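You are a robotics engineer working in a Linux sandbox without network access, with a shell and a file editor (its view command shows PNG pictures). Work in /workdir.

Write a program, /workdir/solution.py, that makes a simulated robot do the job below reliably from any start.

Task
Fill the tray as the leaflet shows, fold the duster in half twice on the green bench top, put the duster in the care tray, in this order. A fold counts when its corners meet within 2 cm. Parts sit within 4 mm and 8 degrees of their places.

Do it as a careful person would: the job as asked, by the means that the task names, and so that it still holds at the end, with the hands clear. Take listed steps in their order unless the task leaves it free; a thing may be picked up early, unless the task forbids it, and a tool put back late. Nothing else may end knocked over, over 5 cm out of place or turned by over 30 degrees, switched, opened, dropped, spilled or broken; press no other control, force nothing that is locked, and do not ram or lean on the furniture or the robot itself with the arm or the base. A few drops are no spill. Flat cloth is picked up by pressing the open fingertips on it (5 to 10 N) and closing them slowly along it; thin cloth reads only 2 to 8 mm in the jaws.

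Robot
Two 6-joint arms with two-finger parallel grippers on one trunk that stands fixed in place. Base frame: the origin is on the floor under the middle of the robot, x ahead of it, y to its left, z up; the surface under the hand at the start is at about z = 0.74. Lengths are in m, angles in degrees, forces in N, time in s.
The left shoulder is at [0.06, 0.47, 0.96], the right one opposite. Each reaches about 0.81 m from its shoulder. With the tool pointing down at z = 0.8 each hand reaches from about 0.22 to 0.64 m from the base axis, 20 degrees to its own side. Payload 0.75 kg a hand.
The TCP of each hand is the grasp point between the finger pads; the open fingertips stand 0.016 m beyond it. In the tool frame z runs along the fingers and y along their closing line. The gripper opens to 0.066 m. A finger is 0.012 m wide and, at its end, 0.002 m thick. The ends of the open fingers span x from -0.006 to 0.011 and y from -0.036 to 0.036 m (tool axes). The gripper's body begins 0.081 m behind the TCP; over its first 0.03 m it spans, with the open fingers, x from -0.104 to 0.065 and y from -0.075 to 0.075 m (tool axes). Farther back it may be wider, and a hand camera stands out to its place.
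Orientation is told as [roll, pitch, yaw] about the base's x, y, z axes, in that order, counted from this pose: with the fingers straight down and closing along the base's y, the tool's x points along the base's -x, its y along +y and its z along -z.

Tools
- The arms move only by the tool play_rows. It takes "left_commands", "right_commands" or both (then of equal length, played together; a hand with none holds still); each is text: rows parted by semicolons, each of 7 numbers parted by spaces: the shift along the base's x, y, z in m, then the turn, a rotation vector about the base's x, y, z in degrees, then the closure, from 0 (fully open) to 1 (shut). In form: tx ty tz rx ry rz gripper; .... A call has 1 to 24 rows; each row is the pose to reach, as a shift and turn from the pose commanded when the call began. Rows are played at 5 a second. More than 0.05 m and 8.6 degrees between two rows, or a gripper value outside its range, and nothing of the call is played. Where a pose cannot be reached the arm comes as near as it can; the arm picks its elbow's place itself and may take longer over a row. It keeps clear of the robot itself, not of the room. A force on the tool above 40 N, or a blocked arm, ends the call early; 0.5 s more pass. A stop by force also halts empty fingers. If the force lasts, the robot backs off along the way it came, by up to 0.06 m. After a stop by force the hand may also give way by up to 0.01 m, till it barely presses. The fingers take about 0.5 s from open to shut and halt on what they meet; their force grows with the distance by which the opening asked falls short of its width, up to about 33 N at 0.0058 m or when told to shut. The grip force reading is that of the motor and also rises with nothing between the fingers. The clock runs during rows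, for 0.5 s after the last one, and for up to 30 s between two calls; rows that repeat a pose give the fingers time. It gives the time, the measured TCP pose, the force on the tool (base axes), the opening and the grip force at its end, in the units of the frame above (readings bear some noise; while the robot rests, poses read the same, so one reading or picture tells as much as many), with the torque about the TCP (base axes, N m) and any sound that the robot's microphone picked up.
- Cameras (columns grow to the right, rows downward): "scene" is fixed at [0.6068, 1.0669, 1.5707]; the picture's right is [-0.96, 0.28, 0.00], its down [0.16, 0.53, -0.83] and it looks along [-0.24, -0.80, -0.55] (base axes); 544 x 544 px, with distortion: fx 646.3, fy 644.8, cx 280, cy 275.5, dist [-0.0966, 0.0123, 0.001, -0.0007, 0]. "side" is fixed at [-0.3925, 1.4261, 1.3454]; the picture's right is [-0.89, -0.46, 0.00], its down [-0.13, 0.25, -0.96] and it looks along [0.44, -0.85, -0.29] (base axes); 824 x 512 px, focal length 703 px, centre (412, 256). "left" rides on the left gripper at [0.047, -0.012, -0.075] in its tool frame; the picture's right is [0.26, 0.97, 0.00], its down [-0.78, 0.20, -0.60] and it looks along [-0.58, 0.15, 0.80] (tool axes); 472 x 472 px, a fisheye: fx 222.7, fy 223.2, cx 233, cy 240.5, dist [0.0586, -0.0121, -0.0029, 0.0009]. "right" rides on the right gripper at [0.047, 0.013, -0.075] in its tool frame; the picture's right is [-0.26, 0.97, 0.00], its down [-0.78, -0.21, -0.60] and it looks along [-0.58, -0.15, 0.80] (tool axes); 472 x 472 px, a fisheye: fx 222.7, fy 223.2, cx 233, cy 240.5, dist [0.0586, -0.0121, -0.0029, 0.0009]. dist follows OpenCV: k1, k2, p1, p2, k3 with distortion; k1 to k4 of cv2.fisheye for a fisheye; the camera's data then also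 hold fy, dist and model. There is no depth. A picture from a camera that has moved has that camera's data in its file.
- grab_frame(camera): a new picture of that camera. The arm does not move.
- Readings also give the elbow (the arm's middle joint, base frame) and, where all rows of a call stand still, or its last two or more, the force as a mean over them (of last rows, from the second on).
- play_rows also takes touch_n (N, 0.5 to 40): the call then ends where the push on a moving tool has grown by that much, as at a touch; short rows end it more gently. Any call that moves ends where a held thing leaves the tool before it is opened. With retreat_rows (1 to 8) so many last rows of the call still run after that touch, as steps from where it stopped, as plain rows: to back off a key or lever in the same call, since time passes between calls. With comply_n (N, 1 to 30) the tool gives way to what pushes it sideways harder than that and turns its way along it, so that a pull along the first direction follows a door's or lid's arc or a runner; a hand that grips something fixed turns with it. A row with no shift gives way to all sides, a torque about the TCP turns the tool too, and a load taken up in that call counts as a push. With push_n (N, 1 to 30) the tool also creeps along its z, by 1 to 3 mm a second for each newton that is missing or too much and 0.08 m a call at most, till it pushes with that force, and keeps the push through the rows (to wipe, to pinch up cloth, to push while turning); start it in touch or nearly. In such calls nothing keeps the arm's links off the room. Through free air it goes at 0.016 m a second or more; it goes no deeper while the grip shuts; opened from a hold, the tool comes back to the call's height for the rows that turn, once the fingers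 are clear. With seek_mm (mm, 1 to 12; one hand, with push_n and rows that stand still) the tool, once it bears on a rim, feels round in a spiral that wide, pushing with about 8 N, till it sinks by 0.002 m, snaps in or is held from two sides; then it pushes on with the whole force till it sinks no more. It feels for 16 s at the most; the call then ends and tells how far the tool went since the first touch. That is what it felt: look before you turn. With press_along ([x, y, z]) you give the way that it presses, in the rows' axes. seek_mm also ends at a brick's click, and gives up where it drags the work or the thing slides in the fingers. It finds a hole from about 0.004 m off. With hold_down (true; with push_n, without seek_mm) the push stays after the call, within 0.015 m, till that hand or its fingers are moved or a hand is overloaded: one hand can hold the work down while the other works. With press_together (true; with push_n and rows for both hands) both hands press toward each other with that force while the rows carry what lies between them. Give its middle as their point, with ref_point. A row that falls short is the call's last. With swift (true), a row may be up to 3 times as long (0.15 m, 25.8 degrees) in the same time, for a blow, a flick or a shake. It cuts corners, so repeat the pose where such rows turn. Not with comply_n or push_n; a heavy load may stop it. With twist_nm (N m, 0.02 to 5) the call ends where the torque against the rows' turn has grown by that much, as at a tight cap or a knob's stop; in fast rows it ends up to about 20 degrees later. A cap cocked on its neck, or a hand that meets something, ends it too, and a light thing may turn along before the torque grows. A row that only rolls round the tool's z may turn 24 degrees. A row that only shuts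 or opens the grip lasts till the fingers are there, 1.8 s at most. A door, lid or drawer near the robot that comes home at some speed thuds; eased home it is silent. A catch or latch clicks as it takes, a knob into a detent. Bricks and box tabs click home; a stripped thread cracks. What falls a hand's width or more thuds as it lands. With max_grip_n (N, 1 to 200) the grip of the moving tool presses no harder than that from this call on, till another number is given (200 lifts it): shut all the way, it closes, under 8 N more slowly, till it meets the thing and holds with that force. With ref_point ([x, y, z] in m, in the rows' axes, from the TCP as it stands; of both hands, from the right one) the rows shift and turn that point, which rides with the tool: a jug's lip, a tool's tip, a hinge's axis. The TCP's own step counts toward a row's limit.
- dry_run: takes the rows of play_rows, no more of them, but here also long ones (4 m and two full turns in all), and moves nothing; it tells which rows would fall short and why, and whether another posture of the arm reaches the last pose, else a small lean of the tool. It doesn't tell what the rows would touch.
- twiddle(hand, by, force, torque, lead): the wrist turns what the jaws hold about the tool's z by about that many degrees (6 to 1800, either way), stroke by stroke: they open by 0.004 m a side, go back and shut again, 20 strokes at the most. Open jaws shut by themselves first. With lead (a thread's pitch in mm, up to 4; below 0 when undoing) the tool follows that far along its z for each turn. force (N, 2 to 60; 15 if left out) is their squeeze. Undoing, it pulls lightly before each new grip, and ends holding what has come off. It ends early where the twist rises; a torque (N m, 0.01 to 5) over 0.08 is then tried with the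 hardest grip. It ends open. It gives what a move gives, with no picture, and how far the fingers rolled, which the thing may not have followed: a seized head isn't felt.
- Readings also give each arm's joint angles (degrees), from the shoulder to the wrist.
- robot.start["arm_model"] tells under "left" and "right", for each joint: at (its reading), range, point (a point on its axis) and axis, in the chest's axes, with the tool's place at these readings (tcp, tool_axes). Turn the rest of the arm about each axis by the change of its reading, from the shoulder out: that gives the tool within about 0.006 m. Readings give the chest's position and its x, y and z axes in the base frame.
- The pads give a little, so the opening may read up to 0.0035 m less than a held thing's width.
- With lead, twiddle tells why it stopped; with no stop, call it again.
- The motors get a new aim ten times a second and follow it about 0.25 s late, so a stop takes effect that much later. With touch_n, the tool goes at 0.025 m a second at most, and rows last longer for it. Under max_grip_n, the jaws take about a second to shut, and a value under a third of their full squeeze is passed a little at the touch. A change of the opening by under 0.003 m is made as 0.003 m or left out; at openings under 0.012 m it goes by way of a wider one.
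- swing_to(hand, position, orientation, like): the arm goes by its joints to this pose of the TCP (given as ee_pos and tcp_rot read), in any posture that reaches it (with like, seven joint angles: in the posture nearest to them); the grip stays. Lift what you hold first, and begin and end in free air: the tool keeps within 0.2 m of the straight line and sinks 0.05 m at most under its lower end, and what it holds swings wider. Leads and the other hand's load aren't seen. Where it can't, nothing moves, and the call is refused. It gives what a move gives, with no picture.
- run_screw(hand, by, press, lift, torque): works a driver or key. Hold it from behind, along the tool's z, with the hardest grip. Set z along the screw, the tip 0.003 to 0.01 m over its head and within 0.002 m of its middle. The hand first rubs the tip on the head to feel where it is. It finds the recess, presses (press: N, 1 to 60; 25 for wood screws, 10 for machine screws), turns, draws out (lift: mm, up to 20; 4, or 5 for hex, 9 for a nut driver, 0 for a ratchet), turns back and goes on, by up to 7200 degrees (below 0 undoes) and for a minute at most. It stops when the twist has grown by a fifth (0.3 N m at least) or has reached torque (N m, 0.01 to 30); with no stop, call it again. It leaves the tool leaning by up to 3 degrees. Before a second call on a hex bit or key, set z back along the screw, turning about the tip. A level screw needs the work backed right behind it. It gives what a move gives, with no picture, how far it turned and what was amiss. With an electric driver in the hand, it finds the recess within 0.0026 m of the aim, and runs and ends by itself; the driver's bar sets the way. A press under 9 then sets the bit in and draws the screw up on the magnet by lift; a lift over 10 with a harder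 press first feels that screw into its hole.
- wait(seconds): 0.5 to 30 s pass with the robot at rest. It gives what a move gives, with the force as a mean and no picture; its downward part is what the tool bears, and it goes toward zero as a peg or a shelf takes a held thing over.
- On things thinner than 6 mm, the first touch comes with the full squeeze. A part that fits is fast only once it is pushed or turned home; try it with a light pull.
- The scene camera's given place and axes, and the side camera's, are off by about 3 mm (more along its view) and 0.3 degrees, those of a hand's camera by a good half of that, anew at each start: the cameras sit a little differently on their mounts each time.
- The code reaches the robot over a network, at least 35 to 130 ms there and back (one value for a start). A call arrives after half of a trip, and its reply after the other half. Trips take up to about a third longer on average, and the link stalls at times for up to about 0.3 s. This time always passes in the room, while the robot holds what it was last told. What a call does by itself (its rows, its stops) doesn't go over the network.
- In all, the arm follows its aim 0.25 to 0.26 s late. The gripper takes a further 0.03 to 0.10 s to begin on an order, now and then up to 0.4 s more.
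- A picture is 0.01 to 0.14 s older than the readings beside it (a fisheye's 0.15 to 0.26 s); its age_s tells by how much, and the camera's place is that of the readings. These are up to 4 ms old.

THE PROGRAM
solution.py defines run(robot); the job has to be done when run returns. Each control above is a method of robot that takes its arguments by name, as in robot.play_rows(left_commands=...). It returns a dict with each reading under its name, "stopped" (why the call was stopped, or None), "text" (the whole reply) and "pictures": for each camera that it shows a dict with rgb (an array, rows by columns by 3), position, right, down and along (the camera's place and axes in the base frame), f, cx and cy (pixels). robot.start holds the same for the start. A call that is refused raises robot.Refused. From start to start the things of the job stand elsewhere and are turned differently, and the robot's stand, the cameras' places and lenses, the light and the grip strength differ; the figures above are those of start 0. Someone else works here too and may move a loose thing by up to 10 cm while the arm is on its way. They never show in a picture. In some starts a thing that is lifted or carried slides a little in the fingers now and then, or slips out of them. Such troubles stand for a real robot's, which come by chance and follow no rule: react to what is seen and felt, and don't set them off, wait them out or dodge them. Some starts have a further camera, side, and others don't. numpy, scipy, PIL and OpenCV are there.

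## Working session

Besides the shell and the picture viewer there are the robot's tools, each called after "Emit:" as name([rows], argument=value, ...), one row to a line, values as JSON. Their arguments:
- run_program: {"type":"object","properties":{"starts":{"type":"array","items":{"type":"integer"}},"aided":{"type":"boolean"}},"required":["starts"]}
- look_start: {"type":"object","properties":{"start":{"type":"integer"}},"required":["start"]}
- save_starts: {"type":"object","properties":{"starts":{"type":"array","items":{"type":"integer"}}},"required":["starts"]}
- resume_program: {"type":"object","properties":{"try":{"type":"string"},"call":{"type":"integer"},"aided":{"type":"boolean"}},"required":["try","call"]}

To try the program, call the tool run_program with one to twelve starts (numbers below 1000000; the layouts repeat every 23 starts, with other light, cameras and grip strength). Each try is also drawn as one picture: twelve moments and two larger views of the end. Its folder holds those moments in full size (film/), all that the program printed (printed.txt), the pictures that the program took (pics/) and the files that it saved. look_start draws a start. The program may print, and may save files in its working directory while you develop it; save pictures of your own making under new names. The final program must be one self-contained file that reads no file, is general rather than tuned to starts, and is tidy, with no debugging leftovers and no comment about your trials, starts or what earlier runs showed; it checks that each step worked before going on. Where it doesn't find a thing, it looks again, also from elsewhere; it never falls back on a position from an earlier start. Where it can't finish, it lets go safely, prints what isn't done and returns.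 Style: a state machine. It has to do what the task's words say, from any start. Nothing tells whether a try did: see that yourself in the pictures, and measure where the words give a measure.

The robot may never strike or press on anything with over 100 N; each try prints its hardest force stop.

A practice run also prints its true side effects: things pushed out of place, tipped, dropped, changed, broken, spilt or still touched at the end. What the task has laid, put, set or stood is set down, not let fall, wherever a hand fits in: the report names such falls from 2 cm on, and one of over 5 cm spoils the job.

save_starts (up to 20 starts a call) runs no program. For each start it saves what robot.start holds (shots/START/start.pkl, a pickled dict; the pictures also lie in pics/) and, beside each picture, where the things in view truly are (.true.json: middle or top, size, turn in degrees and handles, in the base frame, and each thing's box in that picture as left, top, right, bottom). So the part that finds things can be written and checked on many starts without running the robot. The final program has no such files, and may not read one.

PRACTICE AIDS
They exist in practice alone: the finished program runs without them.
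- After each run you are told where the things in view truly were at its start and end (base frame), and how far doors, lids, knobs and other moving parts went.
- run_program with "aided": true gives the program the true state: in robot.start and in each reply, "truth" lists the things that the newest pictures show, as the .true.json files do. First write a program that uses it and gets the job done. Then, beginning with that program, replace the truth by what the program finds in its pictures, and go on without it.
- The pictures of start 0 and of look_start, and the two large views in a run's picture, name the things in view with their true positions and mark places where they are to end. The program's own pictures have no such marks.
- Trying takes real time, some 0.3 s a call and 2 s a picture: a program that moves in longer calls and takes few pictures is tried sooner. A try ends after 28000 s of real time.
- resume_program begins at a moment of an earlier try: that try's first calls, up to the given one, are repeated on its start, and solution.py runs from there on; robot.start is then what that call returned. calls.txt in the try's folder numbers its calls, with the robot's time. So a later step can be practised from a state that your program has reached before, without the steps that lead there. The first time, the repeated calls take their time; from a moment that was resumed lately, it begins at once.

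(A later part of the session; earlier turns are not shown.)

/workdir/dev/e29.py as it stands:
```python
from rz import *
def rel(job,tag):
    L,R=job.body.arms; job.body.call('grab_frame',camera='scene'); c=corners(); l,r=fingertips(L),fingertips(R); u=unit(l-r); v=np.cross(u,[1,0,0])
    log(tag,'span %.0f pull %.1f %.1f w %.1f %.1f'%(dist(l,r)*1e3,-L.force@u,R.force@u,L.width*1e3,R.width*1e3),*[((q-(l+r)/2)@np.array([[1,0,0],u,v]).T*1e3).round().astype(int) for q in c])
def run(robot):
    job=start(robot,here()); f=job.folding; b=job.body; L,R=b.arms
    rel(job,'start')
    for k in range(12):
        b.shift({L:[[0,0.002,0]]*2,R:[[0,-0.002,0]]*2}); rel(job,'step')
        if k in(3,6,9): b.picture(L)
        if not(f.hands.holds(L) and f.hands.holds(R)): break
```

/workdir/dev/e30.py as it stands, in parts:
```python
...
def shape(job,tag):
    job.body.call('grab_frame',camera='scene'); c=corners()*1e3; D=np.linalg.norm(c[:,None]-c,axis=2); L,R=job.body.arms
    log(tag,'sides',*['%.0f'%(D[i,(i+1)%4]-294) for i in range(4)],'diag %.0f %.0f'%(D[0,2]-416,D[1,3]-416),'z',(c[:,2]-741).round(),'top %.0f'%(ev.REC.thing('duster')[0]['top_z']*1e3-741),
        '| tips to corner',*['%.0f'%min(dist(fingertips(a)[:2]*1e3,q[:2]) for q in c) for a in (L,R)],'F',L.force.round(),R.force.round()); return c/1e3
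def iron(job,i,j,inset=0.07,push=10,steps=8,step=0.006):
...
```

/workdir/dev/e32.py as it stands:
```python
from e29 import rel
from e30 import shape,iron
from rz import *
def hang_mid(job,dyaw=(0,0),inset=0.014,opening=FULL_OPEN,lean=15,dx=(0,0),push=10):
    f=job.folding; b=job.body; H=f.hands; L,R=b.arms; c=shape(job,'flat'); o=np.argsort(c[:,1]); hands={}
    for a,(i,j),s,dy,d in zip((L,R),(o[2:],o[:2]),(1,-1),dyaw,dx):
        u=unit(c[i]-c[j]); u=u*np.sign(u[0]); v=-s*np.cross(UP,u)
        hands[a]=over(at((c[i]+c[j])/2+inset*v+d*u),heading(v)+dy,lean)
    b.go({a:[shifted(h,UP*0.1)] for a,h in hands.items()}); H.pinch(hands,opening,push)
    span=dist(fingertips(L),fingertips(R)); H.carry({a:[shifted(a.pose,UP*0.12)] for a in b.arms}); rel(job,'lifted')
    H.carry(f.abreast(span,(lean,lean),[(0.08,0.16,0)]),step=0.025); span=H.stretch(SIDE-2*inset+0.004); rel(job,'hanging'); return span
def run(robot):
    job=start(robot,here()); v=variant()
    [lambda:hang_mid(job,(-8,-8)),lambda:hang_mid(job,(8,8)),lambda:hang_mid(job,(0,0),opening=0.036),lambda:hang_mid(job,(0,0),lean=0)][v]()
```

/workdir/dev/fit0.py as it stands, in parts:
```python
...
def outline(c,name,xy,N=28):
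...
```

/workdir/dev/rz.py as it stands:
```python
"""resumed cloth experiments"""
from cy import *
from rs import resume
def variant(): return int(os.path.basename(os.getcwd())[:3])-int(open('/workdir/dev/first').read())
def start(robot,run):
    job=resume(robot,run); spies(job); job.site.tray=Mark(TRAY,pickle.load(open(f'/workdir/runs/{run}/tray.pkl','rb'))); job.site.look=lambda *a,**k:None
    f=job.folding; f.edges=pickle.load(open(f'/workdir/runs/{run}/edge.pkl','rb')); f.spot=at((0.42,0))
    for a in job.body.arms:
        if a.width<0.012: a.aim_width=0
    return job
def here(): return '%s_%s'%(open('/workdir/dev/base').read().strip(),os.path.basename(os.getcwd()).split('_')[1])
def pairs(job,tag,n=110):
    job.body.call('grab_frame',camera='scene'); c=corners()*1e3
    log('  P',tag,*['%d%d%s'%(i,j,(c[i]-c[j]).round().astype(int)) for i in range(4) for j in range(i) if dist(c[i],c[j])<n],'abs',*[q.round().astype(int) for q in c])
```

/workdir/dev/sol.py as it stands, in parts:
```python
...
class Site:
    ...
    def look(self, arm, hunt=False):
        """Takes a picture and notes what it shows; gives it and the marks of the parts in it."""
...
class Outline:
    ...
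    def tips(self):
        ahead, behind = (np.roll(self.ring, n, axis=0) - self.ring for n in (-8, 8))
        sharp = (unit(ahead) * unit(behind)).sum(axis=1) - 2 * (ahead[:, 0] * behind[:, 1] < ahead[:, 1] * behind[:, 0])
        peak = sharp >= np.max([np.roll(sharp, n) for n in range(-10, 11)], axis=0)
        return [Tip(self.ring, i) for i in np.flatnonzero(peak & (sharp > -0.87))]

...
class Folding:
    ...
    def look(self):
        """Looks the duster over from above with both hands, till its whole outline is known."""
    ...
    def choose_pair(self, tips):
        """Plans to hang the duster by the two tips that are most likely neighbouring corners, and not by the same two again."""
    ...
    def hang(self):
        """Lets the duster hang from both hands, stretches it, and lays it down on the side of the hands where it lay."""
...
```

```bash
cd /workdir/dev; cat >> e32.py <<'E'
def far_hang(job):
    f=job.folding; f.look(); f.held=[at((0.26,-0.11)),at((0.26,0.17))]; f.choose_pair([t for t in f.outline.tips() if t.pos[0]>0.42]); f.hang(); shape(job,'hung')
def run(robot):
    job=start(robot,here()); v=variant()
    if v==0: iron(job,1,3,inset=0.045,push=8,steps=5,step=0.004); hang_mid(job)
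    if v==1: iron(job,1,3,inset=0.04,push=12,steps=7,step=0.007); far_hang(job); hang_mid(job)
    if v==2: far_hang(job); far_hang(job); hang_mid(job)
E
echo 77 > first
```

```text
(no output)
```

Emit:
resume_program(try="068_start7", call=191, aided=true)

```text
start 7: the program ran to its end; ended at 391 s after 41 calls; force stops 0; side effects: care wax on the floor; care oil on the floor; care block on the floor; care stick1 on the floor; care stick2 on the floor; care cloth is still touched; picture: runs/077_start7/film.png
truly, at the start (base frame, m): wax tin middle [0.321, 0.379, 0.755], turned -40.0 degrees; oil bottle middle [0.317, 0.475, 0.782], turned -38.0 degrees; cork sanding block middle [0.346, 0.302, 0.757], turned 180.0 degrees; filler stick middle [0.378, 0.506, 0.766], turned -61.0 degrees; filler stick middle [0.585, 0.406, 0.766], turned 0.0 degrees; duster middle [0.524, 0.259, 0.76], its own corners [[0.491, 0.359, 0.741], [0.506, 0.265, 0.741], [0.615, 0.162, 0.741], [0.488, 0.264, 0.786]], 20% lying open; green bench top top [0.608, 0.05, 0.74], turned -90.0 degrees; care tray top [0.391, -0.275, 0.744], turned -90.0 degrees; care tray middle [0.428, -0.275, 0.755], turned -90.0 degrees
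truly, at the end (base frame, m): duster middle [0.316, 0.034, 0.847], its own corners [[0.315, 0.187, 0.789], [0.315, 0.17, 0.789], [0.319, -0.119, 0.788], [0.331, -0.1, 0.769]], 11% lying open; green bench top top [0.608, 0.05, 0.74], turned -90.0 degrees; care tray top [0.391, -0.275, 0.744], turned -90.0 degrees; care tray middle [0.428, -0.275, 0.755], turned -90.0 degrees
```

Emit:
resume_program(try="068_start7", call=191, aided=true)

```text
start 7: the program crashed; ended at 391 s after 40 calls; force stops 0; side effects: care wax on the floor; care oil on the floor; care block on the floor; care stick1 on the floor; care stick2 on the floor; care cloth is still touched; picture: runs/078_start7/film.png
truly, at the start (base frame, m): wax tin middle [0.321, 0.379, 0.755], turned -40.0 degrees; oil bottle middle [0.317, 0.475, 0.782], turned -38.0 degrees; cork sanding block middle [0.346, 0.302, 0.757], turned 180.0 degrees; filler stick middle [0.378, 0.506, 0.766], turned -61.0 degrees; filler stick middle [0.585, 0.406, 0.766], turned 0.0 degrees; duster middle [0.524, 0.259, 0.76], its own corners [[0.491, 0.359, 0.741], [0.506, 0.265, 0.741], [0.615, 0.162, 0.741], [0.488, 0.264, 0.786]], 20% lying open; green bench top top [0.608, 0.05, 0.74], turned -90.0 degrees; care tray top [0.391, -0.275, 0.744], turned -90.0 degrees; care tray middle [0.428, -0.275, 0.755], turned -90.0 degrees
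truly, at the end (base frame, m): duster middle [0.483, 0.072, 0.801], its own corners [[0.529, 0.128, 0.93], [0.412, 0.198, 0.741], [0.419, -0.079, 0.741], [0.597, 0.089, 0.742]], 46% lying open; green bench top top [0.608, 0.05, 0.74], turned -90.0 degrees; care tray top [0.391, -0.275, 0.744], turned -90.0 degrees; leaflet middle [0.764, -0.118, 0.873], turned -89.0 degrees; care tray middle [0.428, -0.275, 0.755], turned -90.0 degrees
Traceback (most recent call last):
  File "/workdir/dev/e32.py", line 20, in run
    if v==1: iron(job,1,3,inset=0.04,push=12,steps=7,step=0.007); far_hang(job); hang_mid(job)
                                                                  ~~~~~~~~^^^^^
  File "/workdir/dev/e32.py", line 16, in far_hang
    f=job.folding; f.look(); f.held=[at((0.26,-0.11)),at((0.26,0.17))]; f.choose_pair([t for t in f.outline.tips() if t.pos[0]>0.42]); f.hang(); shape(job,'hung')
                                                                                                                                       ~~~~~~^^
  File "/workdir/dev/sol.py", line 1710, in hang
    self.hands.carry(paths([(start + UP * 0.12, 0)] + [(at(start, 0.26) * (1 - s) + top * s, s) for s in (0.25, 0.5, 0.75, 1)]), step=0.03)
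    ~~~~~~~~~~~~~~~~^^^^^^^^^^^^^^^^^^^^^^^^^^^^^^^^^^^^^^^^^^^^^^^^^^^^^^^^^^^^^^^^^^^^^^^^^^^^^^^^^^^^^^^^^^^^^^^^^^^^^^^^^^^^^^^^^^^^^^^
  File "/workdir/dev/sol.py", line 1492, in carry
    self.body.go(paths, **{"step": 0.02, "rest": 1, **options})
    ~~~~~~~~~~~~^^^^^^^^^^^^^^^^^^^^^^^^^^^^^^^^^^^^^^^^^^^^^^^
  File "/workdir/dev/sol.py", line 820, in go
    raise Setback(stop)
sol.Setback: stopped in row 9 (right hand): the held thing left the tool; the commanded pose is now the measured one
```

```bash
cd /workdir; cat runs/07[7-8]_*/log.txt | grep -v "come_down\|TRUE" | cut -c1-170
```

```text
1 341 before 13 sides -2 -11 -4 -8 diag -1 -18 z [3. 0. 0. 1.] top 7 | tips to corner 131 137 F [ 1. -1. -1.] [ 0.  0. -1.]
5 347 pressed sides -3 -12 -2 -9 diag -1 -19 z [3. 0. 0. 1.] top 6 | tips to corner 42 48 F [-1.  2. 11.] [-3. -2. 11.]
7 348   step sides -2 -11 -2 -9 diag -1 -17 z [3. 0. 0. 1.] top 6 | tips to corner 42 48 F [ 2. -2.  8.] [-3. -2. 10.]
9 349   step sides -1 -9 -1 -10 diag -1 -15 z [3. 0. 0. 1.] top 6 | tips to corner 41 47 F [ 2. -1.  9.] [-4. -2.  8.]
11 350   step sides 1 -6 2 -8 diag 1 -10 z [3. 0. 0. 1.] top 7 | tips to corner 40 46 F [ 2. -2.  9.] [-3. -1.  8.]
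13 352   step sides -0 -1 2 -6 diag 1 -5 z [3. 0. 0. 1.] top 7 | tips to corner 38 46 F [ 2. -3. 10.] [-3. -1.  8.]
15 353   step sides -2 1 2 -6 diag -3 -1 z [3. 0. 0. 1.] top 7 | tips to corner 37 44 F [ 3. -2.  9.] [-4. -0. 10.]
17 354 after sides -4 -5 -1 -7 diag -11 -1 z [3. 0. 0. 1.] top 6 | tips to corner 19 43 F [-0.  0. -1.] [ 1.  1. -1.]
23 360    look area 1.02 stray 5 fit 10 cuts [4. 3. 5. 3.] front 235 quad [ 275. -119.  566. -121.  552.  176.  260.  169.] GAPS 
24 360 flat sides -4 -5 -1 -7 diag -11 -1 z [3. 0. 0. 1.] top 6 | tips to corner 98 117 F [ 2. -2.  1.] [-2. -2. -1.]
25 361    press [400. 157.]-89/15 [ 411. -104.]-269/15
36 386    pinch left 2.1 [396. 158. 754.] right 8.5 [ 407. -106.  754.] GAPS 
38 389 lifted span 265 pull 0.7 0.1 w 2.1 8.5 [-13 153 118] [-14 136 118] [ -11 -153  118] [  41 -132  129]
40 390    stretch span 262 of 264 pull 4.7 widths 2.1 8.5 GAPS 10:16 32:27
41 390 hanging span 262 pull 2.0 2.7 w 2.1 8.5 [ -4 151 119] [ -4 135 119] [   0 -154  120] [  10 -135  139]
1 341 before 13 sides -2 -11 -4 -8 diag -1 -18 z [3. 0. 0. 1.] top 7 | tips to corner 131 137 F [ 1. -1. -1.] [ 0.  0. -1.]
5 347 pressed sides -3 -14 -1 -10 diag -1 -20 z [3. 0. 0. 1.] top 6 | tips to corner 35 43 F [-2.  3. 14.] [-3. -2. 13.]
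7 348   step sides -3 -13 1 -10 diag -1 -18 z [3. 0. 0. 1.] top 6 | tips to corner 35 43 F [ 2. -3. 11.] [-3. -1. 12.]
9 349   step sides -0 -7 3 -8 diag 1 -10 z [3. 0. 0. 1.] top 5 | tips to corner 35 43 F [ 2. -3. 12.] [-5. -1. 12.]
11 350   step sides 1 3 3 -3 diag 0 2 z [3. 0. 0. 1.] top 4 | tips to corner 36 42 F [ 3. -3. 12.] [-4. -0. 12.]
13 352   step sides -1 2 1 -3 diag -12 11 z [3. 0. 0. 1.] top 7 | tips to corner 34 41 F [ 2. -4. 13.] [-5. -1. 13.]
15 353   step sides -3 1 0 -6 diag -23 17 z [3. 1. 0. 1.] top 9 | tips to corner 32 39 F [ 4. -4. 14.] [-4.  0. 12.]
17 354   step sides -4 0 -2 -8 diag -36 24 z [3. 5. 0. 1.] top 11 | tips to corner 32 38 F [ 6. -6. 11.] [-5. -0. 11.]
19 356   step sides -5 -1 -3 -9 diag -44 27 z [3. 6. 0. 1.] top 11 | tips to corner 31 37 F [10. -8. 11.] [-5.  2. 12.]
21 357 after sides -12 -21 -4 -10 diag -37 2 z [3. 0. 0. 1.] top 9 | tips to corner 44 41 F [-0. -0. -2.] [ 0.  1. -2.]
24 360    look area 0.95 stray 8 fit 27 cuts [5. 2. 6. 1.] front 235 quad [ 309. -124.  597. -146.  561.  149.  284.  144.] GAPS 
27 362    look area 0.95 stray 9 fit 27 cuts [5. 2. 6. 1.] front 235 quad [ 309. -124.  597. -146.  561.  149.  284.  144.] GAPS 
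27 362    choose_pair most 213 forth
28 365    press [551. 121.]5/10 [ 576. -107.]4/18
39 388    pinch left 1.8 [542. 112. 743.] right 5.6 [565. -98. 744.] GAPS 
40 391      stop stopped in row 9 (right hand): the held thing left the tool; the commanded pose is now the measured one
```

```bash
cd /workdir; wc -l src/*.py; cat src/s1_core.py src/s2_body.py
```

```text
  206 src/s1_core.py
  204 src/s1b_shapes.py
  455 src/s2_body.py
  130 src/s3_site.py
  126 src/s3b_outline.py
  292 src/s4_parts.py
  119 src/s4b_handling.py
  297 src/s5_cloth.py
   33 src/s9_main.py
 1862 total
from enum import Enum, auto

import cv2
import numpy as np
from scipy.spatial.transform import Rotation

BENCH_Z = 0.74
FULL_OPEN = 0.066
TIP = 0.016                       # the fingertips stand this far beyond the TCP
UP = np.array([0.0, 0.0, 1.0])
FINGERS_DOWN = np.diag([-1.0, 1.0, -1.0])


class Setback(Exception):
    """A step did not work; the state machine decides what comes next."""


# ---------------------------------------------------------------- geometry

def unit(v):
    v = np.asarray(v, float)
    return v / (np.linalg.norm(v, axis=-1, keepdims=True) + 1e-12)


def dist(a, b):
    return float(np.linalg.norm(np.subtract(a, b)))


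def heading(v):
    return float(np.degrees(np.arctan2(v[1], v[0])))


def along(angle):
    return np.array([np.cos(np.radians(angle)), np.sin(np.radians(angle)), 0.0])


def wrap(angle, period=360):
    return (angle + period / 2) % period - period / 2


def at(xy, height=0.0):
    """The point so high above the bench."""
    return np.array([xy[0], xy[1], BENCH_Z + height])


def turn(vector):
    return Rotation.from_rotvec(vector, degrees=True).as_matrix()


def turn_vector(rot):
    return Rotation.from_matrix(rot).as_rotvec(degrees=True)


def pose(pos, rot=np.eye(3)):
    frame = np.eye(4)
    frame[:3, :3], frame[:3, 3] = rot, pos
    return frame


def apply(frame, points):
    return np.asarray(points) @ frame[:3, :3].T + frame[:3, 3]


def inverse(frame):
    return pose(-frame[:3, :3].T @ frame[:3, 3], frame[:3, :3].T)


def shifted(frame, shift):
    return pose(frame[:3, 3] + shift, frame[:3, :3])


def raised(frame, height):
    """The frame, lifted if it is lower than so much above the bench."""
    return shifted(frame, UP * max(0.0, BENCH_Z + height - frame[2, 3]))


def tilt(frame):
    return float(np.degrees(np.arccos(np.clip(frame[2, 2], -1, 1))))


def from_line(points, start, end):
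    """How far these points are from a stretch of line."""
    run = np.subtract(end, start)
    share = np.clip((points - start) @ run / (run @ run + 1e-12), 0, 1)
    return np.linalg.norm(points - start - share[..., None] * run, axis=-1)


def nudged(frame, step):
    """The frame shifted (m) and turned about its own origin (degrees)."""
    return pose(frame[:3, 3] + step[:3], turn(step[3:]) @ frame[:3, :3])


def offset(start, end):
    """The step that nudges start into end."""
    return np.r_[end[:3, 3] - start[:3, 3], turn_vector(end[:3, :3] @ start[:3, :3].T)]


def tool(pos, yaw=0.0, lean=0.0, toward=None):
    """A TCP pose with the fingers down, their tips leaning toward a heading."""
    axis = along((yaw if toward is None else toward) - 90)
    return pose(pos, turn(lean * axis) @ turn(yaw * UP) @ FINGERS_DOWN)


# ---------------------------------------------------------------- the arms

class Arm:
    """Kinematics of one arm, with a model of how the true hand lies off its readings.

    The model's terms: six joint offsets, four sags under gravity, an offset of the tool and one of the shoulder."""

    JOINTS = [0, 1, 3, 4, 5, 6]
    LONGEST = 0.582               # from shoulder to wrist, with some bend left in the elbow
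    SPREAD = np.array([1.3, 1.0, 1.0, 4.0, 2.0, 2.5] + [1.2] * 4
                      + [0.003] * 3 + [0.3, 0.3, 0.5] + [0.002] * 3 + [0.3] * 3)

    def __init__(self, side, start):
        model = start["arm_model"][side]
        chest = pose(start["chest position"], np.array(start["chest axes"]).T)
        self.side = side
        self.axis = unit(np.array(model["axis"])[self.JOINTS] @ chest[:3, :3].T)
        self.point = apply(chest, np.array(model["point"])[self.JOINTS])
        self.zero = np.array(model["at"])[self.JOINTS]
        self.range = np.array(model["range"])[self.JOINTS]
        self.home = chest @ pose(model["tcp"], Rotation.from_matrix(np.array(model["tool_axes"]).T).as_matrix())
        self.shoulder = self.point[1]
        self.errors = np.zeros(len(self.SPREAD))
        self.camera_shift = np.zeros(3)
        self.bench_tone = None    # the bench's colour in this hand's camera
        self.aim_width = start[side + "_gripper_width"]
        self.read(start)

    def read(self, reply):
        side = self.side
        rot = Rotation.from_euler("xyz", reply[side + "_tcp_rot"], degrees=True).as_matrix()
        self.reading = pose(reply[side + "_ee_pos"], rot @ FINGERS_DOWN)
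        self.joints = np.array(reply[side + "_joint angles"])[self.JOINTS]
        self.width = reply[side + "_gripper_width"]
        self.force = np.array(reply[side + "_ft_force"])
        self.torque = np.array(reply[side + "_torque"])

    def chain(self, joints):
        """The TCP pose, and each joint's axis and a point on it."""
        rot, shift, axes, points = np.eye(3), np.zeros(3), [], []
        for axis, point, step in zip(self.axis, self.point, turn(self.axis * (joints - self.zero)[:, None])):
            axes.append(rot @ axis)
            points.append(rot @ point + shift)
            shift = shift + rot @ (point - step @ point)
            rot = rot @ step
        return pose(shift, rot) @ self.home, np.array(axes), np.array(points)

    @staticmethod
    def jacobian(tcp, axes, points):
        return np.vstack([np.radians(np.cross(axes, tcp[:3, 3] - points)).T, axes.T])

    def correction(self, joints):
        """The transform from read to true poses in this posture, and its slope by the model's terms."""
        tcp, axes, points = self.chain(joints)
        e = self.errors
        lever = np.einsum("ij,ij->i", np.cross(tcp[:3, 3] - points[1:5], -UP), axes[1:5])
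        true, axes, points = self.chain(joints + e[:6] + np.r_[0, e[6:10] * lever, 0])
        stand = pose(self.shoulder + e[16:19], turn(e[19:])) @ pose(-self.shoulder)
        true = stand @ true @ pose(e[10:13], turn(e[13:16]))
        by_joint = self.jacobian(true, axes, points)
        by_stand = np.eye(6)
        by_stand[:3, 3:] = np.radians(np.cross(np.eye(3), true[:3, 3] - self.shoulder)).T
        slope = np.hstack([by_joint, by_joint[:, 1:5] * lever, np.kron(np.eye(2), true[:3, :3]), by_stand])
        return true @ inverse(tcp), slope

    @property
    def pose(self):
        return self.correction(self.joints)[0] @ self.reading

    @property
    def pos(self):
        return self.pose[:3, 3]

    def solve(self, target, joints):
        """Joint angles for a read pose, found from a nearby posture."""
        for _ in range(25):
            tcp, axes, points = self.chain(joints)
            weight = np.array([200.0] * 3 + [1.0] * 3)
            miss = offset(tcp, target) * weight
            if np.abs(miss).max() < 0.02:
                break
            slope = self.jacobian(tcp, axes, points) * weight[:, None]
            step = np.linalg.solve(slope.T @ slope + 1e-3 * np.eye(6), slope.T @ miss)
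            joints = joints + step * min(1, 25 / np.abs(step).max())
        return joints

    def as_read(self, target, joints):
        """The reading at which the hand truly stands at target, and the joint angles there."""
        aim = target
        for _ in range(2):
            joints = self.solve(aim, joints)
            aim = inverse(self.correction(joints)[0]) @ target
        return aim, joints

    def azimuth(self, pos):
        return heading(np.subtract(pos[:2], self.shoulder[:2]))

    def stretch(self, target):
        """How far the wrist is from the shoulder."""
        return dist(apply(target, [0, 0, -0.2]), self.shoulder)

    def reaches(self, target):
        return self.stretch(target) < self.LONGEST


# ---------------------------------------------------------------- pictures

def sample(image, pixels):
    if not pixels.size:
        return np.zeros(pixels.shape[:-1] + image.shape[2:], image.dtype)
    flat = np.asarray(pixels, np.float32).reshape(len(pixels), -1, 2)
    return cv2.remap(image, flat, None, cv2.INTER_LINEAR).reshape(pixels.shape[:-1] + image.shape[2:])


class Fit:
    """A thing's pose as a picture shows it. root and rest are the picture's evidence: |root @ step - rest| is least."""

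    def __init__(self, shape, frame, root, rest, found, share):
        self.shape, self.frame, self.root, self.rest, self.found, self.share = shape, frame, root, rest, found, share
        self.rate = 0.0

    @property
    def pos(self):
        return self.frame[:3, 3]

    def good(self, share=0.55, found=20):
        return self.share >= share and self.found >= found


class Picture:
    """A fisheye picture of a hand camera. Its frame has x to the right, y down and z along the view."""

    def __init__(self, shot, arm):
        self.rgb = shot["rgb"].astype(np.float32)
        self.focal = np.array([shot["f"], shot["fy"]])
        self.middle = np.array([shot["cx"], shot["cy"]])
        self.bend = np.array(shot["dist"], float)
        axes = Rotation.from_matrix(np.array([shot["right"], shot["down"], shot["along"]]).T).as_matrix()
        self.mount = shifted(inverse(arm.reading) @ pose(shot["position"], axes), arm.camera_shift)
        self.arm, self.reading, self.joints, self.width = arm, arm.reading, arm.joints, arm.width
        self.place(arm.pose)
        self.tones = self.colour_tones()
        self.maps = {}
        self.open = np.zeros(self.rgb.shape[:2], np.uint8)
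        cv2.circle(self.open, tuple(self.middle.astype(int)), int(1.15 * self.focal[0]), 1, -1)
        self.open[int(0.88 * len(self.open)):] = self.open[:3] = self.open[:, :3] = self.open[:, -3:] = 0
        self.whole = self.open.copy()
        fingers = Fingers(self.width)
        for points in fingers.both(fingers.WEDGE) + fingers.both(fingers.KNUCKLE):
            self.hide(apply(self.hand, points))
        self.clear = self.open.copy()

    def colour_tones(self):
        logs = np.log(cv2.GaussianBlur(self.rgb, (0, 0), 0.8) + 8)
        tones = np.dstack([logs[..., 0] - logs[..., 1], logs[..., 2] - logs[..., 1], logs[..., 1]])
        few = tones[::4, ::4].reshape(-1, 3)
        green = few[(few[:, 0] < -0.1) & (few[:, 1] < 0.03) & (few[:, 1] > -0.35) & (few[:, 2] > 4.2)]
        if len(green) > 1500 or (self.arm.bench_tone is None and len(green)):
            self.arm.bench_tone = np.r_[np.median(green[:, :2], axis=0), np.percentile(green[:, 2], 70)].astype(np.float32)
        return tones if self.arm.bench_tone is None else tones - self.arm.bench_tone

    def like(self, colour):
        if colour not in self.maps:
            self.maps[colour] = likeness(self.tones, colour)
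        return self.maps[colour]

    def place(self, hand):
        """Takes the picture as made with the TCP at this pose."""
        self.hand = hand
        self.frame = hand @ self.mount
        self.pos = self.frame[:3, 3]

    def stretch(self, angle):
        return np.polyval(np.r_[self.bend[::-1], 1.0], angle * angle)

    def pixels(self, points):
        q = (np.asarray(points) - self.pos) @ self.frame[:3, :3]
        side = np.hypot(q[..., 0], q[..., 1]) + 1e-12
        angle = np.minimum(np.arctan2(side, q[..., 2]), 1.6)
        return q[..., :2] * (angle * self.stretch(angle) / side)[..., None] * self.focal + self.middle

    def rays(self, pixels):
        m = (np.asarray(pixels, float) - self.middle) / self.focal
        angle = radius = np.linalg.norm(m, axis=-1) + 1e-12
        for _ in range(5):
            angle = radius / self.stretch(angle)
        q = np.concatenate([m * (np.sin(angle) / radius)[..., None], np.cos(angle)[..., None]], axis=-1)
        return q @ self.frame[:3, :3].T

    def ground(self, pixels, height=0.0):
        """Where these pixels' rays are so high above the bench."""
        rays = self.rays(pixels)
        return self.pos + rays * ((BENCH_Z + height - self.pos[2]) / np.minimum(rays[..., 2], -0.05))[..., None]

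    def hide(self, points):
        """Leaves out of account what the convex hull of these points covers."""
        way = unit(points - self.pos)
        view = unit(way.mean(axis=0))
        side = unit(np.cross(view, self.frame[:3, 0] + [0, 0, 0.1]))
        flat = way @ np.array([side, np.cross(view, side)]).T / np.maximum(way @ view, 0.05)[:, None]
        hull = points[cv2.convexHull(flat.astype(np.float32), returnPoints=False)[:, 0]]
        outline = hull[:, None] + (np.roll(hull, -1, axis=0) - hull)[:, None] * np.linspace(0, 1, 8)[:, None]
        outline = [self.pixels(outline.reshape(-1, 3)).round().astype(np.int32)]
        cv2.fillPoly(self.open, outline, 0)
        cv2.polylines(self.open, outline, True, 0, 5)

    def sees(self, points):
        return sample(self.open, self.pixels(np.atleast_2d(points))) > 0

    def match(self, edges, reach, mask):
        """Looks for each edge within reach (px) of where it should be: its pixel, its normal and whether it is there."""
        pixels = self.pixels(edges.points)
        tangent = unit(self.pixels(edges.points + 1e-4 * edges.tangents) - pixels)
        normal = tangent[:, ::-1] * [1, -1]
        normal *= np.sign(((self.pixels(edges.points + 1e-4 * edges.across) - pixels) * normal).sum(1))[:, None]
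        steps = np.arange(-reach - 3.5, reach + 3.6, 0.5)
        line = pixels[:, None] + steps[:, None] * normal[:, None]
        profile = sum(sample(self.rgb, line + side * tangent[:, None]) for side in (-1, 0, 1)) / 3
        change = np.linalg.norm(profile[:, 7:-3] - profile[:, 3:-7], axis=2)
        tones, clear, steps = sample(self.tones, line), sample(mask, line) > 0, steps[5:-5]
        before, after = tones[:, :-10], tones[:, 10:]
        known = (edges.after != ANY)[:, None]
        fitting = likeness(before, edges.before[:, None]) * np.where(
            known, likeness(after, edges.after[:, None]), 1 - 0.8 * likeness(after, edges.before[:, None]))
        peak = (change >= np.roll(change, 1, axis=1)) & (change >= np.roll(change, -1, axis=1))
        score = np.minimum(change, 20 + 0.2 * change) * (0.15 + fitting) * peak * clear[:, 5:-5] * np.exp(-0.5 * (steps / reach) ** 2)
        best = score[:, 2:-2].argmax(axis=1) + 2
        rows, near = np.arange(len(best))[:, None], best[:, None] + np.arange(-2, 3)
        weight = change[rows, near] - change[rows, near].min(axis=1, keepdims=True) + 1e-6
        shift = (weight * steps[near]).sum(axis=1) / weight.sum(axis=1)
        return pixels + shift[:, None] * normal, normal, score[rows[:, 0], best] > 3.5

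    def fit(self, shape, guess, spread, reaches=(4, 3, 2), mask=None):
        """Lays the shape's edges on the picture's. spread: how far off the guess may be, in its own axes."""
        mask = self.open if mask is None else mask
        frame, spread = guess, np.array(spread, float)
        prior = np.kron(np.eye(2), guess[:3, :3].T) / spread[:, None]
        for reach in reaches:
            edges = shape.edges(apply(inverse(frame), self.pos))
            edges = edges.only(sample(mask, self.pixels(apply(frame, edges.points))) > 0)
< truncated lines 355-397 >
...eros((1, 3)), max(0.0015, 2 * dist(fit.pos, self.pos) / self.focal[0]))[0]
        return fit

    def search(self, part, stances, where, slack):
        """All parts of a kind that the picture shows, best first.

        stances: the poses to try, at x = y = 0; where: tells for points on the bench whether to look there."""
        rows, columns = np.nonzero(((self.like(part.key_colour) > 0.4) & (self.open > 0))[::2, ::2])
        candidates = []
        for stance in stances:
            key = apply(stance, UP * part.key_height)
            seeds = self.ground(np.c_[columns, rows] * 2, key[2] - BENCH_Z)[:, :2] - key[:2]
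            seeds = seeds[where(seeds)]
            tiles = np.floor(seeds / 0.05)
            for tile in np.unique(tiles, axis=0):
                some = seeds[(tiles == tile).all(axis=1)]
                low, high = some.min(axis=0) - 0.008, some.max(axis=0) + 0.008
                frame = shifted(stance, np.r_[(low + high) / 2, 0])
                margin = max(0.002, 2 * dist(frame[:3, 3], self.pos) / self.focal[0])
                grid = np.stack(np.meshgrid(*(np.arange(-h, h, margin) for h in (high - low) / 2), [0.0]), axis=-1).reshape(-1, 3)
                rates = self.rate(part, frame, grid, margin)
                candidates.append((rates.max(), shifted(frame, grid[rates.argmax()])))
        fits = []
        for rate, frame in sorted(candidates, key=lambda c: -c[0])[:8]:
            middle = apply(frame, UP * part.height / 2)
            if rate > 0.7 * part.least and all(dist(middle, apply(f.frame, UP * part.height / 2)) > 1.8 * part.radius for f in fits):
                fit = self.fit_part(part, frame, slack)
                if fit.good(0.45) and fit.rate > part.least:
                    fits.append(fit)
        return sorted(fits, key=lambda f: -f.rate * f.share)

    def scan(self, shape, frames, reach, step):
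        """The best rated pose of a large shape, among these frames shifted by up to reach in x and y."""
        grid = np.stack(np.meshgrid(*(np.arange(-r, r + 1e-6, step) for r in reach), [0.0]), axis=-1).reshape(-1, 3)
        rates = np.array([self.rate(shape, frame, grid, step) for frame in frames])
        which, where = np.unravel_index(rates.argmax(), rates.shape)
        return shifted(frames[which], grid[where])

    def fit_tray(self, guess):
        """The tray, if it is at the guess or was only pushed a little."""
        fit = self.fit(TRAY, guess, [0.005, 0.005, 0.0015, 0.5, 0.5, 2], (8, 5, 3, 2))
        if not fit.good(0.75, 35):
            rough = self.scan(TRAY, [nudged(guess, np.r_[np.zeros(5), yaw]) for yaw in (-3, 0, 3)], (0.024, 0.024), 0.003)
            fit = self.fit(TRAY, rough, [0.005, 0.005, 0.003, 1, 1, 2], (8, 5, 3, 2))
        return fit if fit.good(0.7, 35) else None

    def find_tray(self):
        rows, columns = np.nonzero(((self.like(COLOUR["wood"]) > 0.5) & (self.open > 0))[::4, ::4])
        spots = self.ground(np.c_[columns, rows] * 4, 0.01)
        spots = spots[(spots[:, 0] > 0.25) & (spots[:, 0] < 0.62) & (np.abs(spots[:, 1] - self.pos[1]) < 0.4)]
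        if len(spots) < 60:
            return None
        frames = [pose(at(np.median(spots, axis=0)), turn(UP * yaw)) for yaw in range(-24, 25, 6)]
        rough = self.scan(TRAY, frames, (0.14, 0.14), 0.014)
        rough = self.scan(TRAY, [nudged(rough, np.r_[np.zeros(5), yaw]) for yaw in (-4, -2, 0, 2, 4)], (0.018, 0.018), 0.006)
        fit = self.fit(TRAY, rough, [0.01, 0.01, 0.01, 4, 4, 3], (10, 8, 6, 4, 3, 2))
        return fit if fit.good(0.6, 50) else None

    def find_bench_edge(self):
        """The x of the bench's front edge, abreast of the camera; None if it doesn't show."""
        frames = [pose(at((0.25, self.pos[1])), turn(UP * yaw)) for yaw in range(-12, 13, 2)]
        fit = self.fit(BENCH, self.scan(BENCH, frames, (0.12, 0), 0.005), [0.01, 1e-4, 1e-4, 0.01, 0.01, 3], (6, 4, 2))
        return fit.pos[0] if fit.good(0.6, 30) else None


# ---------------------------------------------------------------- calibration

class Mark:
    """A thing at rest on the bench."""

    def __init__(self, shape, frame):
        self.shape = shape
        self.frame = pose(at(frame[:3, 3]), turn(UP * heading(frame[:3, 0])))
        self.first = self.frame
        self.quality = 0.0

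    @property
    def pos(self):
        return self.frame[:3, 3]


class Atlas:
    """Fits the arms' models and the things' places together, so that all pictures of resting things agree."""

    JITTER = np.array([0.0007] * 3 + [0.15] * 3)     # what the arms' models leave unexplained
    GATE = 30

    def __init__(self, arms):
        self.arms = arms
        self.terms = len(Arm.SPREAD)
        self.marks, self.views = [], []
        self.doubt = np.diag(np.tile(Arm.SPREAD, 2) ** 2)

    def hand(self, view):
        correction, slope = view["arm"].correction(view["joints"])
        return correction @ view["reading"], slope

    def evidence(self, view, sightings):
        """For each sighting: its misses, and their slopes by all unknowns and by the hand's pose."""
        hand, by_terms = self.hand(view)
        camera = hand @ view["mount"]
        first = self.terms * self.arms.index(view["arm"])
        for mark, seen, root, rest in sightings:
            seen, root = camera @ seen, root @ np.kron(np.eye(2), camera[:3, :3].T)
            by_hand = -root.copy()
            by_hand[:, 3:] -= root[:, :3] @ np.radians(np.cross(np.eye(3), seen[:3, 3] - hand[:3, 3])).T
            slope = np.zeros((6, len(self.doubt)))
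            slope[:, first:first + self.terms] = by_hand @ by_terms
            place = 2 * self.terms + 3 * self.marks.index(mark)
            slope[:, place:place + 3] = root[:, [0, 1, 5]]
            yield root @ offset(seen, mark.frame) - rest, slope, by_hand * self.JITTER

    def solve(self, rounds):
        for _ in range(rounds):
            loose = [[0.1, 0.1, 0.01 if isinstance(mark.shape, Round) else 10] for mark in self.marks]
            spread = np.concatenate([Arm.SPREAD] * 2 + loose)
            state = np.concatenate([arm.errors for arm in self.arms] + [offset(m.first, m.frame)[[0, 1, 5]] for m in self.marks])
            normal, pull = np.diag(1 / spread ** 2), -state / spread ** 2
            for view in self.views:
                if view["sightings"]:
                    miss, slope, jitter = (np.concatenate(c) for c in zip(*self.evidence(view, view["sightings"])))
                    weight = np.linalg.inv(np.diag(np.repeat(view["distrust"], 6)) + jitter @ jitter.T)
                    normal, pull = normal + slope.T @ weight @ slope, pull - slope.T @ weight @ miss
                    view["last"] = miss, slope, weight
            self.doubt = np.linalg.inv(normal)
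            step = self.doubt @ pull
            for view in self.views:
                if view["sightings"]:
                    miss, slope, weight = view["last"]
                    left = (weight @ (miss + slope @ step)).reshape(-1, 6) * np.array(view["distrust"])[:, None]
                    view["distrust"] = list(1 + (left ** 2).sum(axis=1) / 6)
            for i, arm in enumerate(self.arms):
                arm.errors = arm.errors + step[i * self.terms:(i + 1) * self.terms]
            for mark, (x, y, yaw) in zip(self.marks, step[2 * self.terms:].reshape(-1, 3)):
                mark.frame = nudged(mark.frame, np.array([x, y, 0, 0, 0, yaw]))

    def surprise(self, view, sighting):
        miss, slope, jitter = next(self.evidence(view, [sighting]))
        return miss @ np.linalg.solve(np.eye(6) + jitter @ jitter.T + slope @ self.doubt @ slope.T, miss)

    def add(self, picture, fits, known):
        """Takes in a picture's fits and gives the mark of each: one of the known ones, or a new one.

        The picture and the fits are moved to where the models now put them."""
        view = dict(arm=picture.arm, joints=picture.joints, reading=picture.reading, mount=picture.mount, sightings=[], distrust=[])
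        self.views.append(view)
        to_camera, axes = inverse(picture.frame), np.kron(np.eye(2), picture.frame[:3, :3])
        marks = {}
        for batch in ([f for f in fits if f.shape is not STICK], [f for f in fits if f.shape is STICK]):
            for fit in batch:
                seen = (to_camera @ fit.frame, fit.root @ axes, fit.rest)
                rated = [(self.surprise(view, (m, *seen)), m) for m in known if m.shape is fit.shape and m not in marks.values()]
                surprise, mark = min(rated, key=lambda r: r[0], default=(np.inf, None))
                if surprise > self.GATE:
                    mark = Mark(fit.shape, self.hand(view)[0] @ picture.mount @ seen[0])
                    self.marks.append(mark)
                    self.doubt = np.pad(self.doubt, (0, 3))
                mark.quality, marks[fit] = max(mark.quality, fit.rate * fit.share), mark
                view["sightings"].append((mark, *seen))
                view["distrust"].append(1.0)
            if batch:
                self.solve(3 if len(self.views) < 12 else 1)
        picture.place(self.hand(view)[0])
        for fit in fits:
            fit.frame = picture.frame @ to_camera @ fit.frame
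        return [marks[fit] for fit in fits]


# ---------------------------------------------------------------- motion

class Body:
    """Moves both arms. All poses are true ones, as far as the arms' models know them."""

    def __init__(self, robot):
        self.robot = robot
        self.left, self.right = Arm("left", robot.start), Arm("right", robot.start)
        self.arms = (self.left, self.right)

    def call(self, control, **arguments):
        try:
            reply = getattr(self.robot, control)(**arguments)
        except self.robot.Refused as refusal:
            raise Setback(f"{control} was refused: {refusal}")
        if "left_ee_pos" in reply:
            for arm in self.arms:
                arm.read(reply)
        return reply

    def picture(self, arm):
        return Picture(self.call("grab_frame", camera=arm.side)["pictures"][arm.side], arm)

    def play(self, rows, **options):
        """Plays rows of (read pose, opening) for each arm; tells why they ended early, if they did."""
        origin = {arm: arm.reading for arm in rows}
        for first in range(0, len(next(iter(rows.values()))), 24):
            commands = {}
            for arm, steps in rows.items():
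                steps = steps[first:first + 24]
                numbers = [np.r_[offset(origin[arm], frame), np.clip(1 - width / FULL_OPEN, 0, 1)] for frame, width in steps]
                commands[arm.side + "_commands"] = ";".join(" ".join(f"{x:.5f}" for x in row) for row in numbers)
                origin[arm], arm.aim_width = steps[-1]
            reply = self.call("play_rows", **commands, **options)
            short = [f"{key}: {why}" for key, why in reply.items() if "out of reach" in key]
            if reply["stopped"] or short:
                return reply["stopped"] or short[0]
        return None

    def move(self, paths, step=0.04, swing=8.0, rest=0, **options):
        """Takes each arm through its waypoints, all in step. A waypoint is a pose, or a pose and an opening."""
        legs = {}
        for arm, waypoints in paths.items():
            joints, width, legs[arm] = arm.joints, arm.aim_width, [(arm.reading, arm.aim_width)]
            for waypoint in waypoints:
                target, width = waypoint if isinstance(waypoint, tuple) else (waypoint, width)
                frame, joints = arm.as_read(target, joints)
                legs[arm].append((frame, width))
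        rows = {arm: [] for arm in paths}
        for i in range(len(next(iter(paths.values())))):
            steps = {arm: offset(legs[arm][i][0], legs[arm][i + 1][0]) for arm in paths}
            count = int(max(max(dist(s[:3], 0) / step, dist(s[3:], 0) / swing) for s in steps.values())) + 1
            for arm in paths:
                (frame, width), last_width = legs[arm][i], legs[arm][i + 1][1]
                for share in np.arange(1, count + 1) / count:
                    rows[arm].append((nudged(frame, share * steps[arm]), width + share * (last_width - width)))
        return self.play({arm: steps + steps[-1:] * rest for arm, steps in rows.items()}, **options)

    def go(self, paths, **options):
        """A move that has to come to its end."""
        stop = self.move(paths, **options)
        if stop:
            raise Setback(stop)

    def shift(self, steps, **options):
        """Plays steps as they are, counted from the present command."""
        return self.play({arm: [(nudged(arm.reading, np.r_[step, 0, 0, 0][:6]), arm.aim_width) for step in rows]
                          for arm, rows in steps.items()}, **options)

    def grip(self, widths, rest=1, **options):
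        return self.play({arm: [(arm.reading, width)] * (1 + rest) for arm, width in widths.items()}, **options)

    def travel(self, arm, target, width=FULL_OPEN, level=0.145):
        """Takes an empty hand up, across and down."""
        self.go({arm: [raised(arm.pose, level), (raised(target, level), width), target]}, rest=1)

    def park(self, arm):
        """Takes a hand out of the other one's way."""
        side = np.sign(arm.shoulder[1])
        place = tool(at((0.33, 0.47 * side), 0.24))
        if dist(arm.pos, place[:3, 3]) > 0.05:
            self.travel(arm, place)

    def other(self, arm):
        return self.left if arm is self.right else self.right

    def can_reach(self, arm, target):
        step = offset(arm.reading, arm.as_read(target, arm.joints)[0])
        row = " ".join(f"{x:.5f}" for x in np.r_[step, 1 - arm.aim_width / FULL_OPEN])
        return "every row is in reach" in self.call("dry_run", **{arm.side + "_commands": row})

    def come_down(self, arm, target, within=0.0008, tries=6):
        """Comes to the target from above, and again till it is hit.

        Friction leaves the same rest each time if every joint comes from the same side."""
        out = along(arm.azimuth(arm.pos))
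        aside = np.r_[0.006 * out + 0.006 * np.cross(UP, out), -2.5 * out + 3 * UP]
        for attempt in range(tries):
            miss = offset(arm.pose, target)
            if attempt and dist(miss[:2], 0) < within + 0.0001 * attempt and abs(miss[2]) < 0.0025:
                break
            miss = offset(arm.reading, arm.as_read(target, arm.joints)[0]) * (0.8 if attempt > 1 else 1)
            course = [(0.6, 0.024), (1, 0.036), (1, 0.036), (0.6, 0.03), (0.25, 0.024), (0, 0.018), (0, 0.012), (0, 0.008), (0, 0.004), (0, 0)]
            first = max(1, int(np.ceil(max(dist(miss[:3], 0) / 0.02, dist(miss[3:], 0) / 4))))
            rows = [np.r_[0, 0, rise, 0, 0, 0] + aside * share + miss for share, rise in course]
            stop = self.shift({arm: [rows[0] * (i + 1) / first for i in range(first)] + rows[1:]})
            if stop:
                raise Setback(stop)
```

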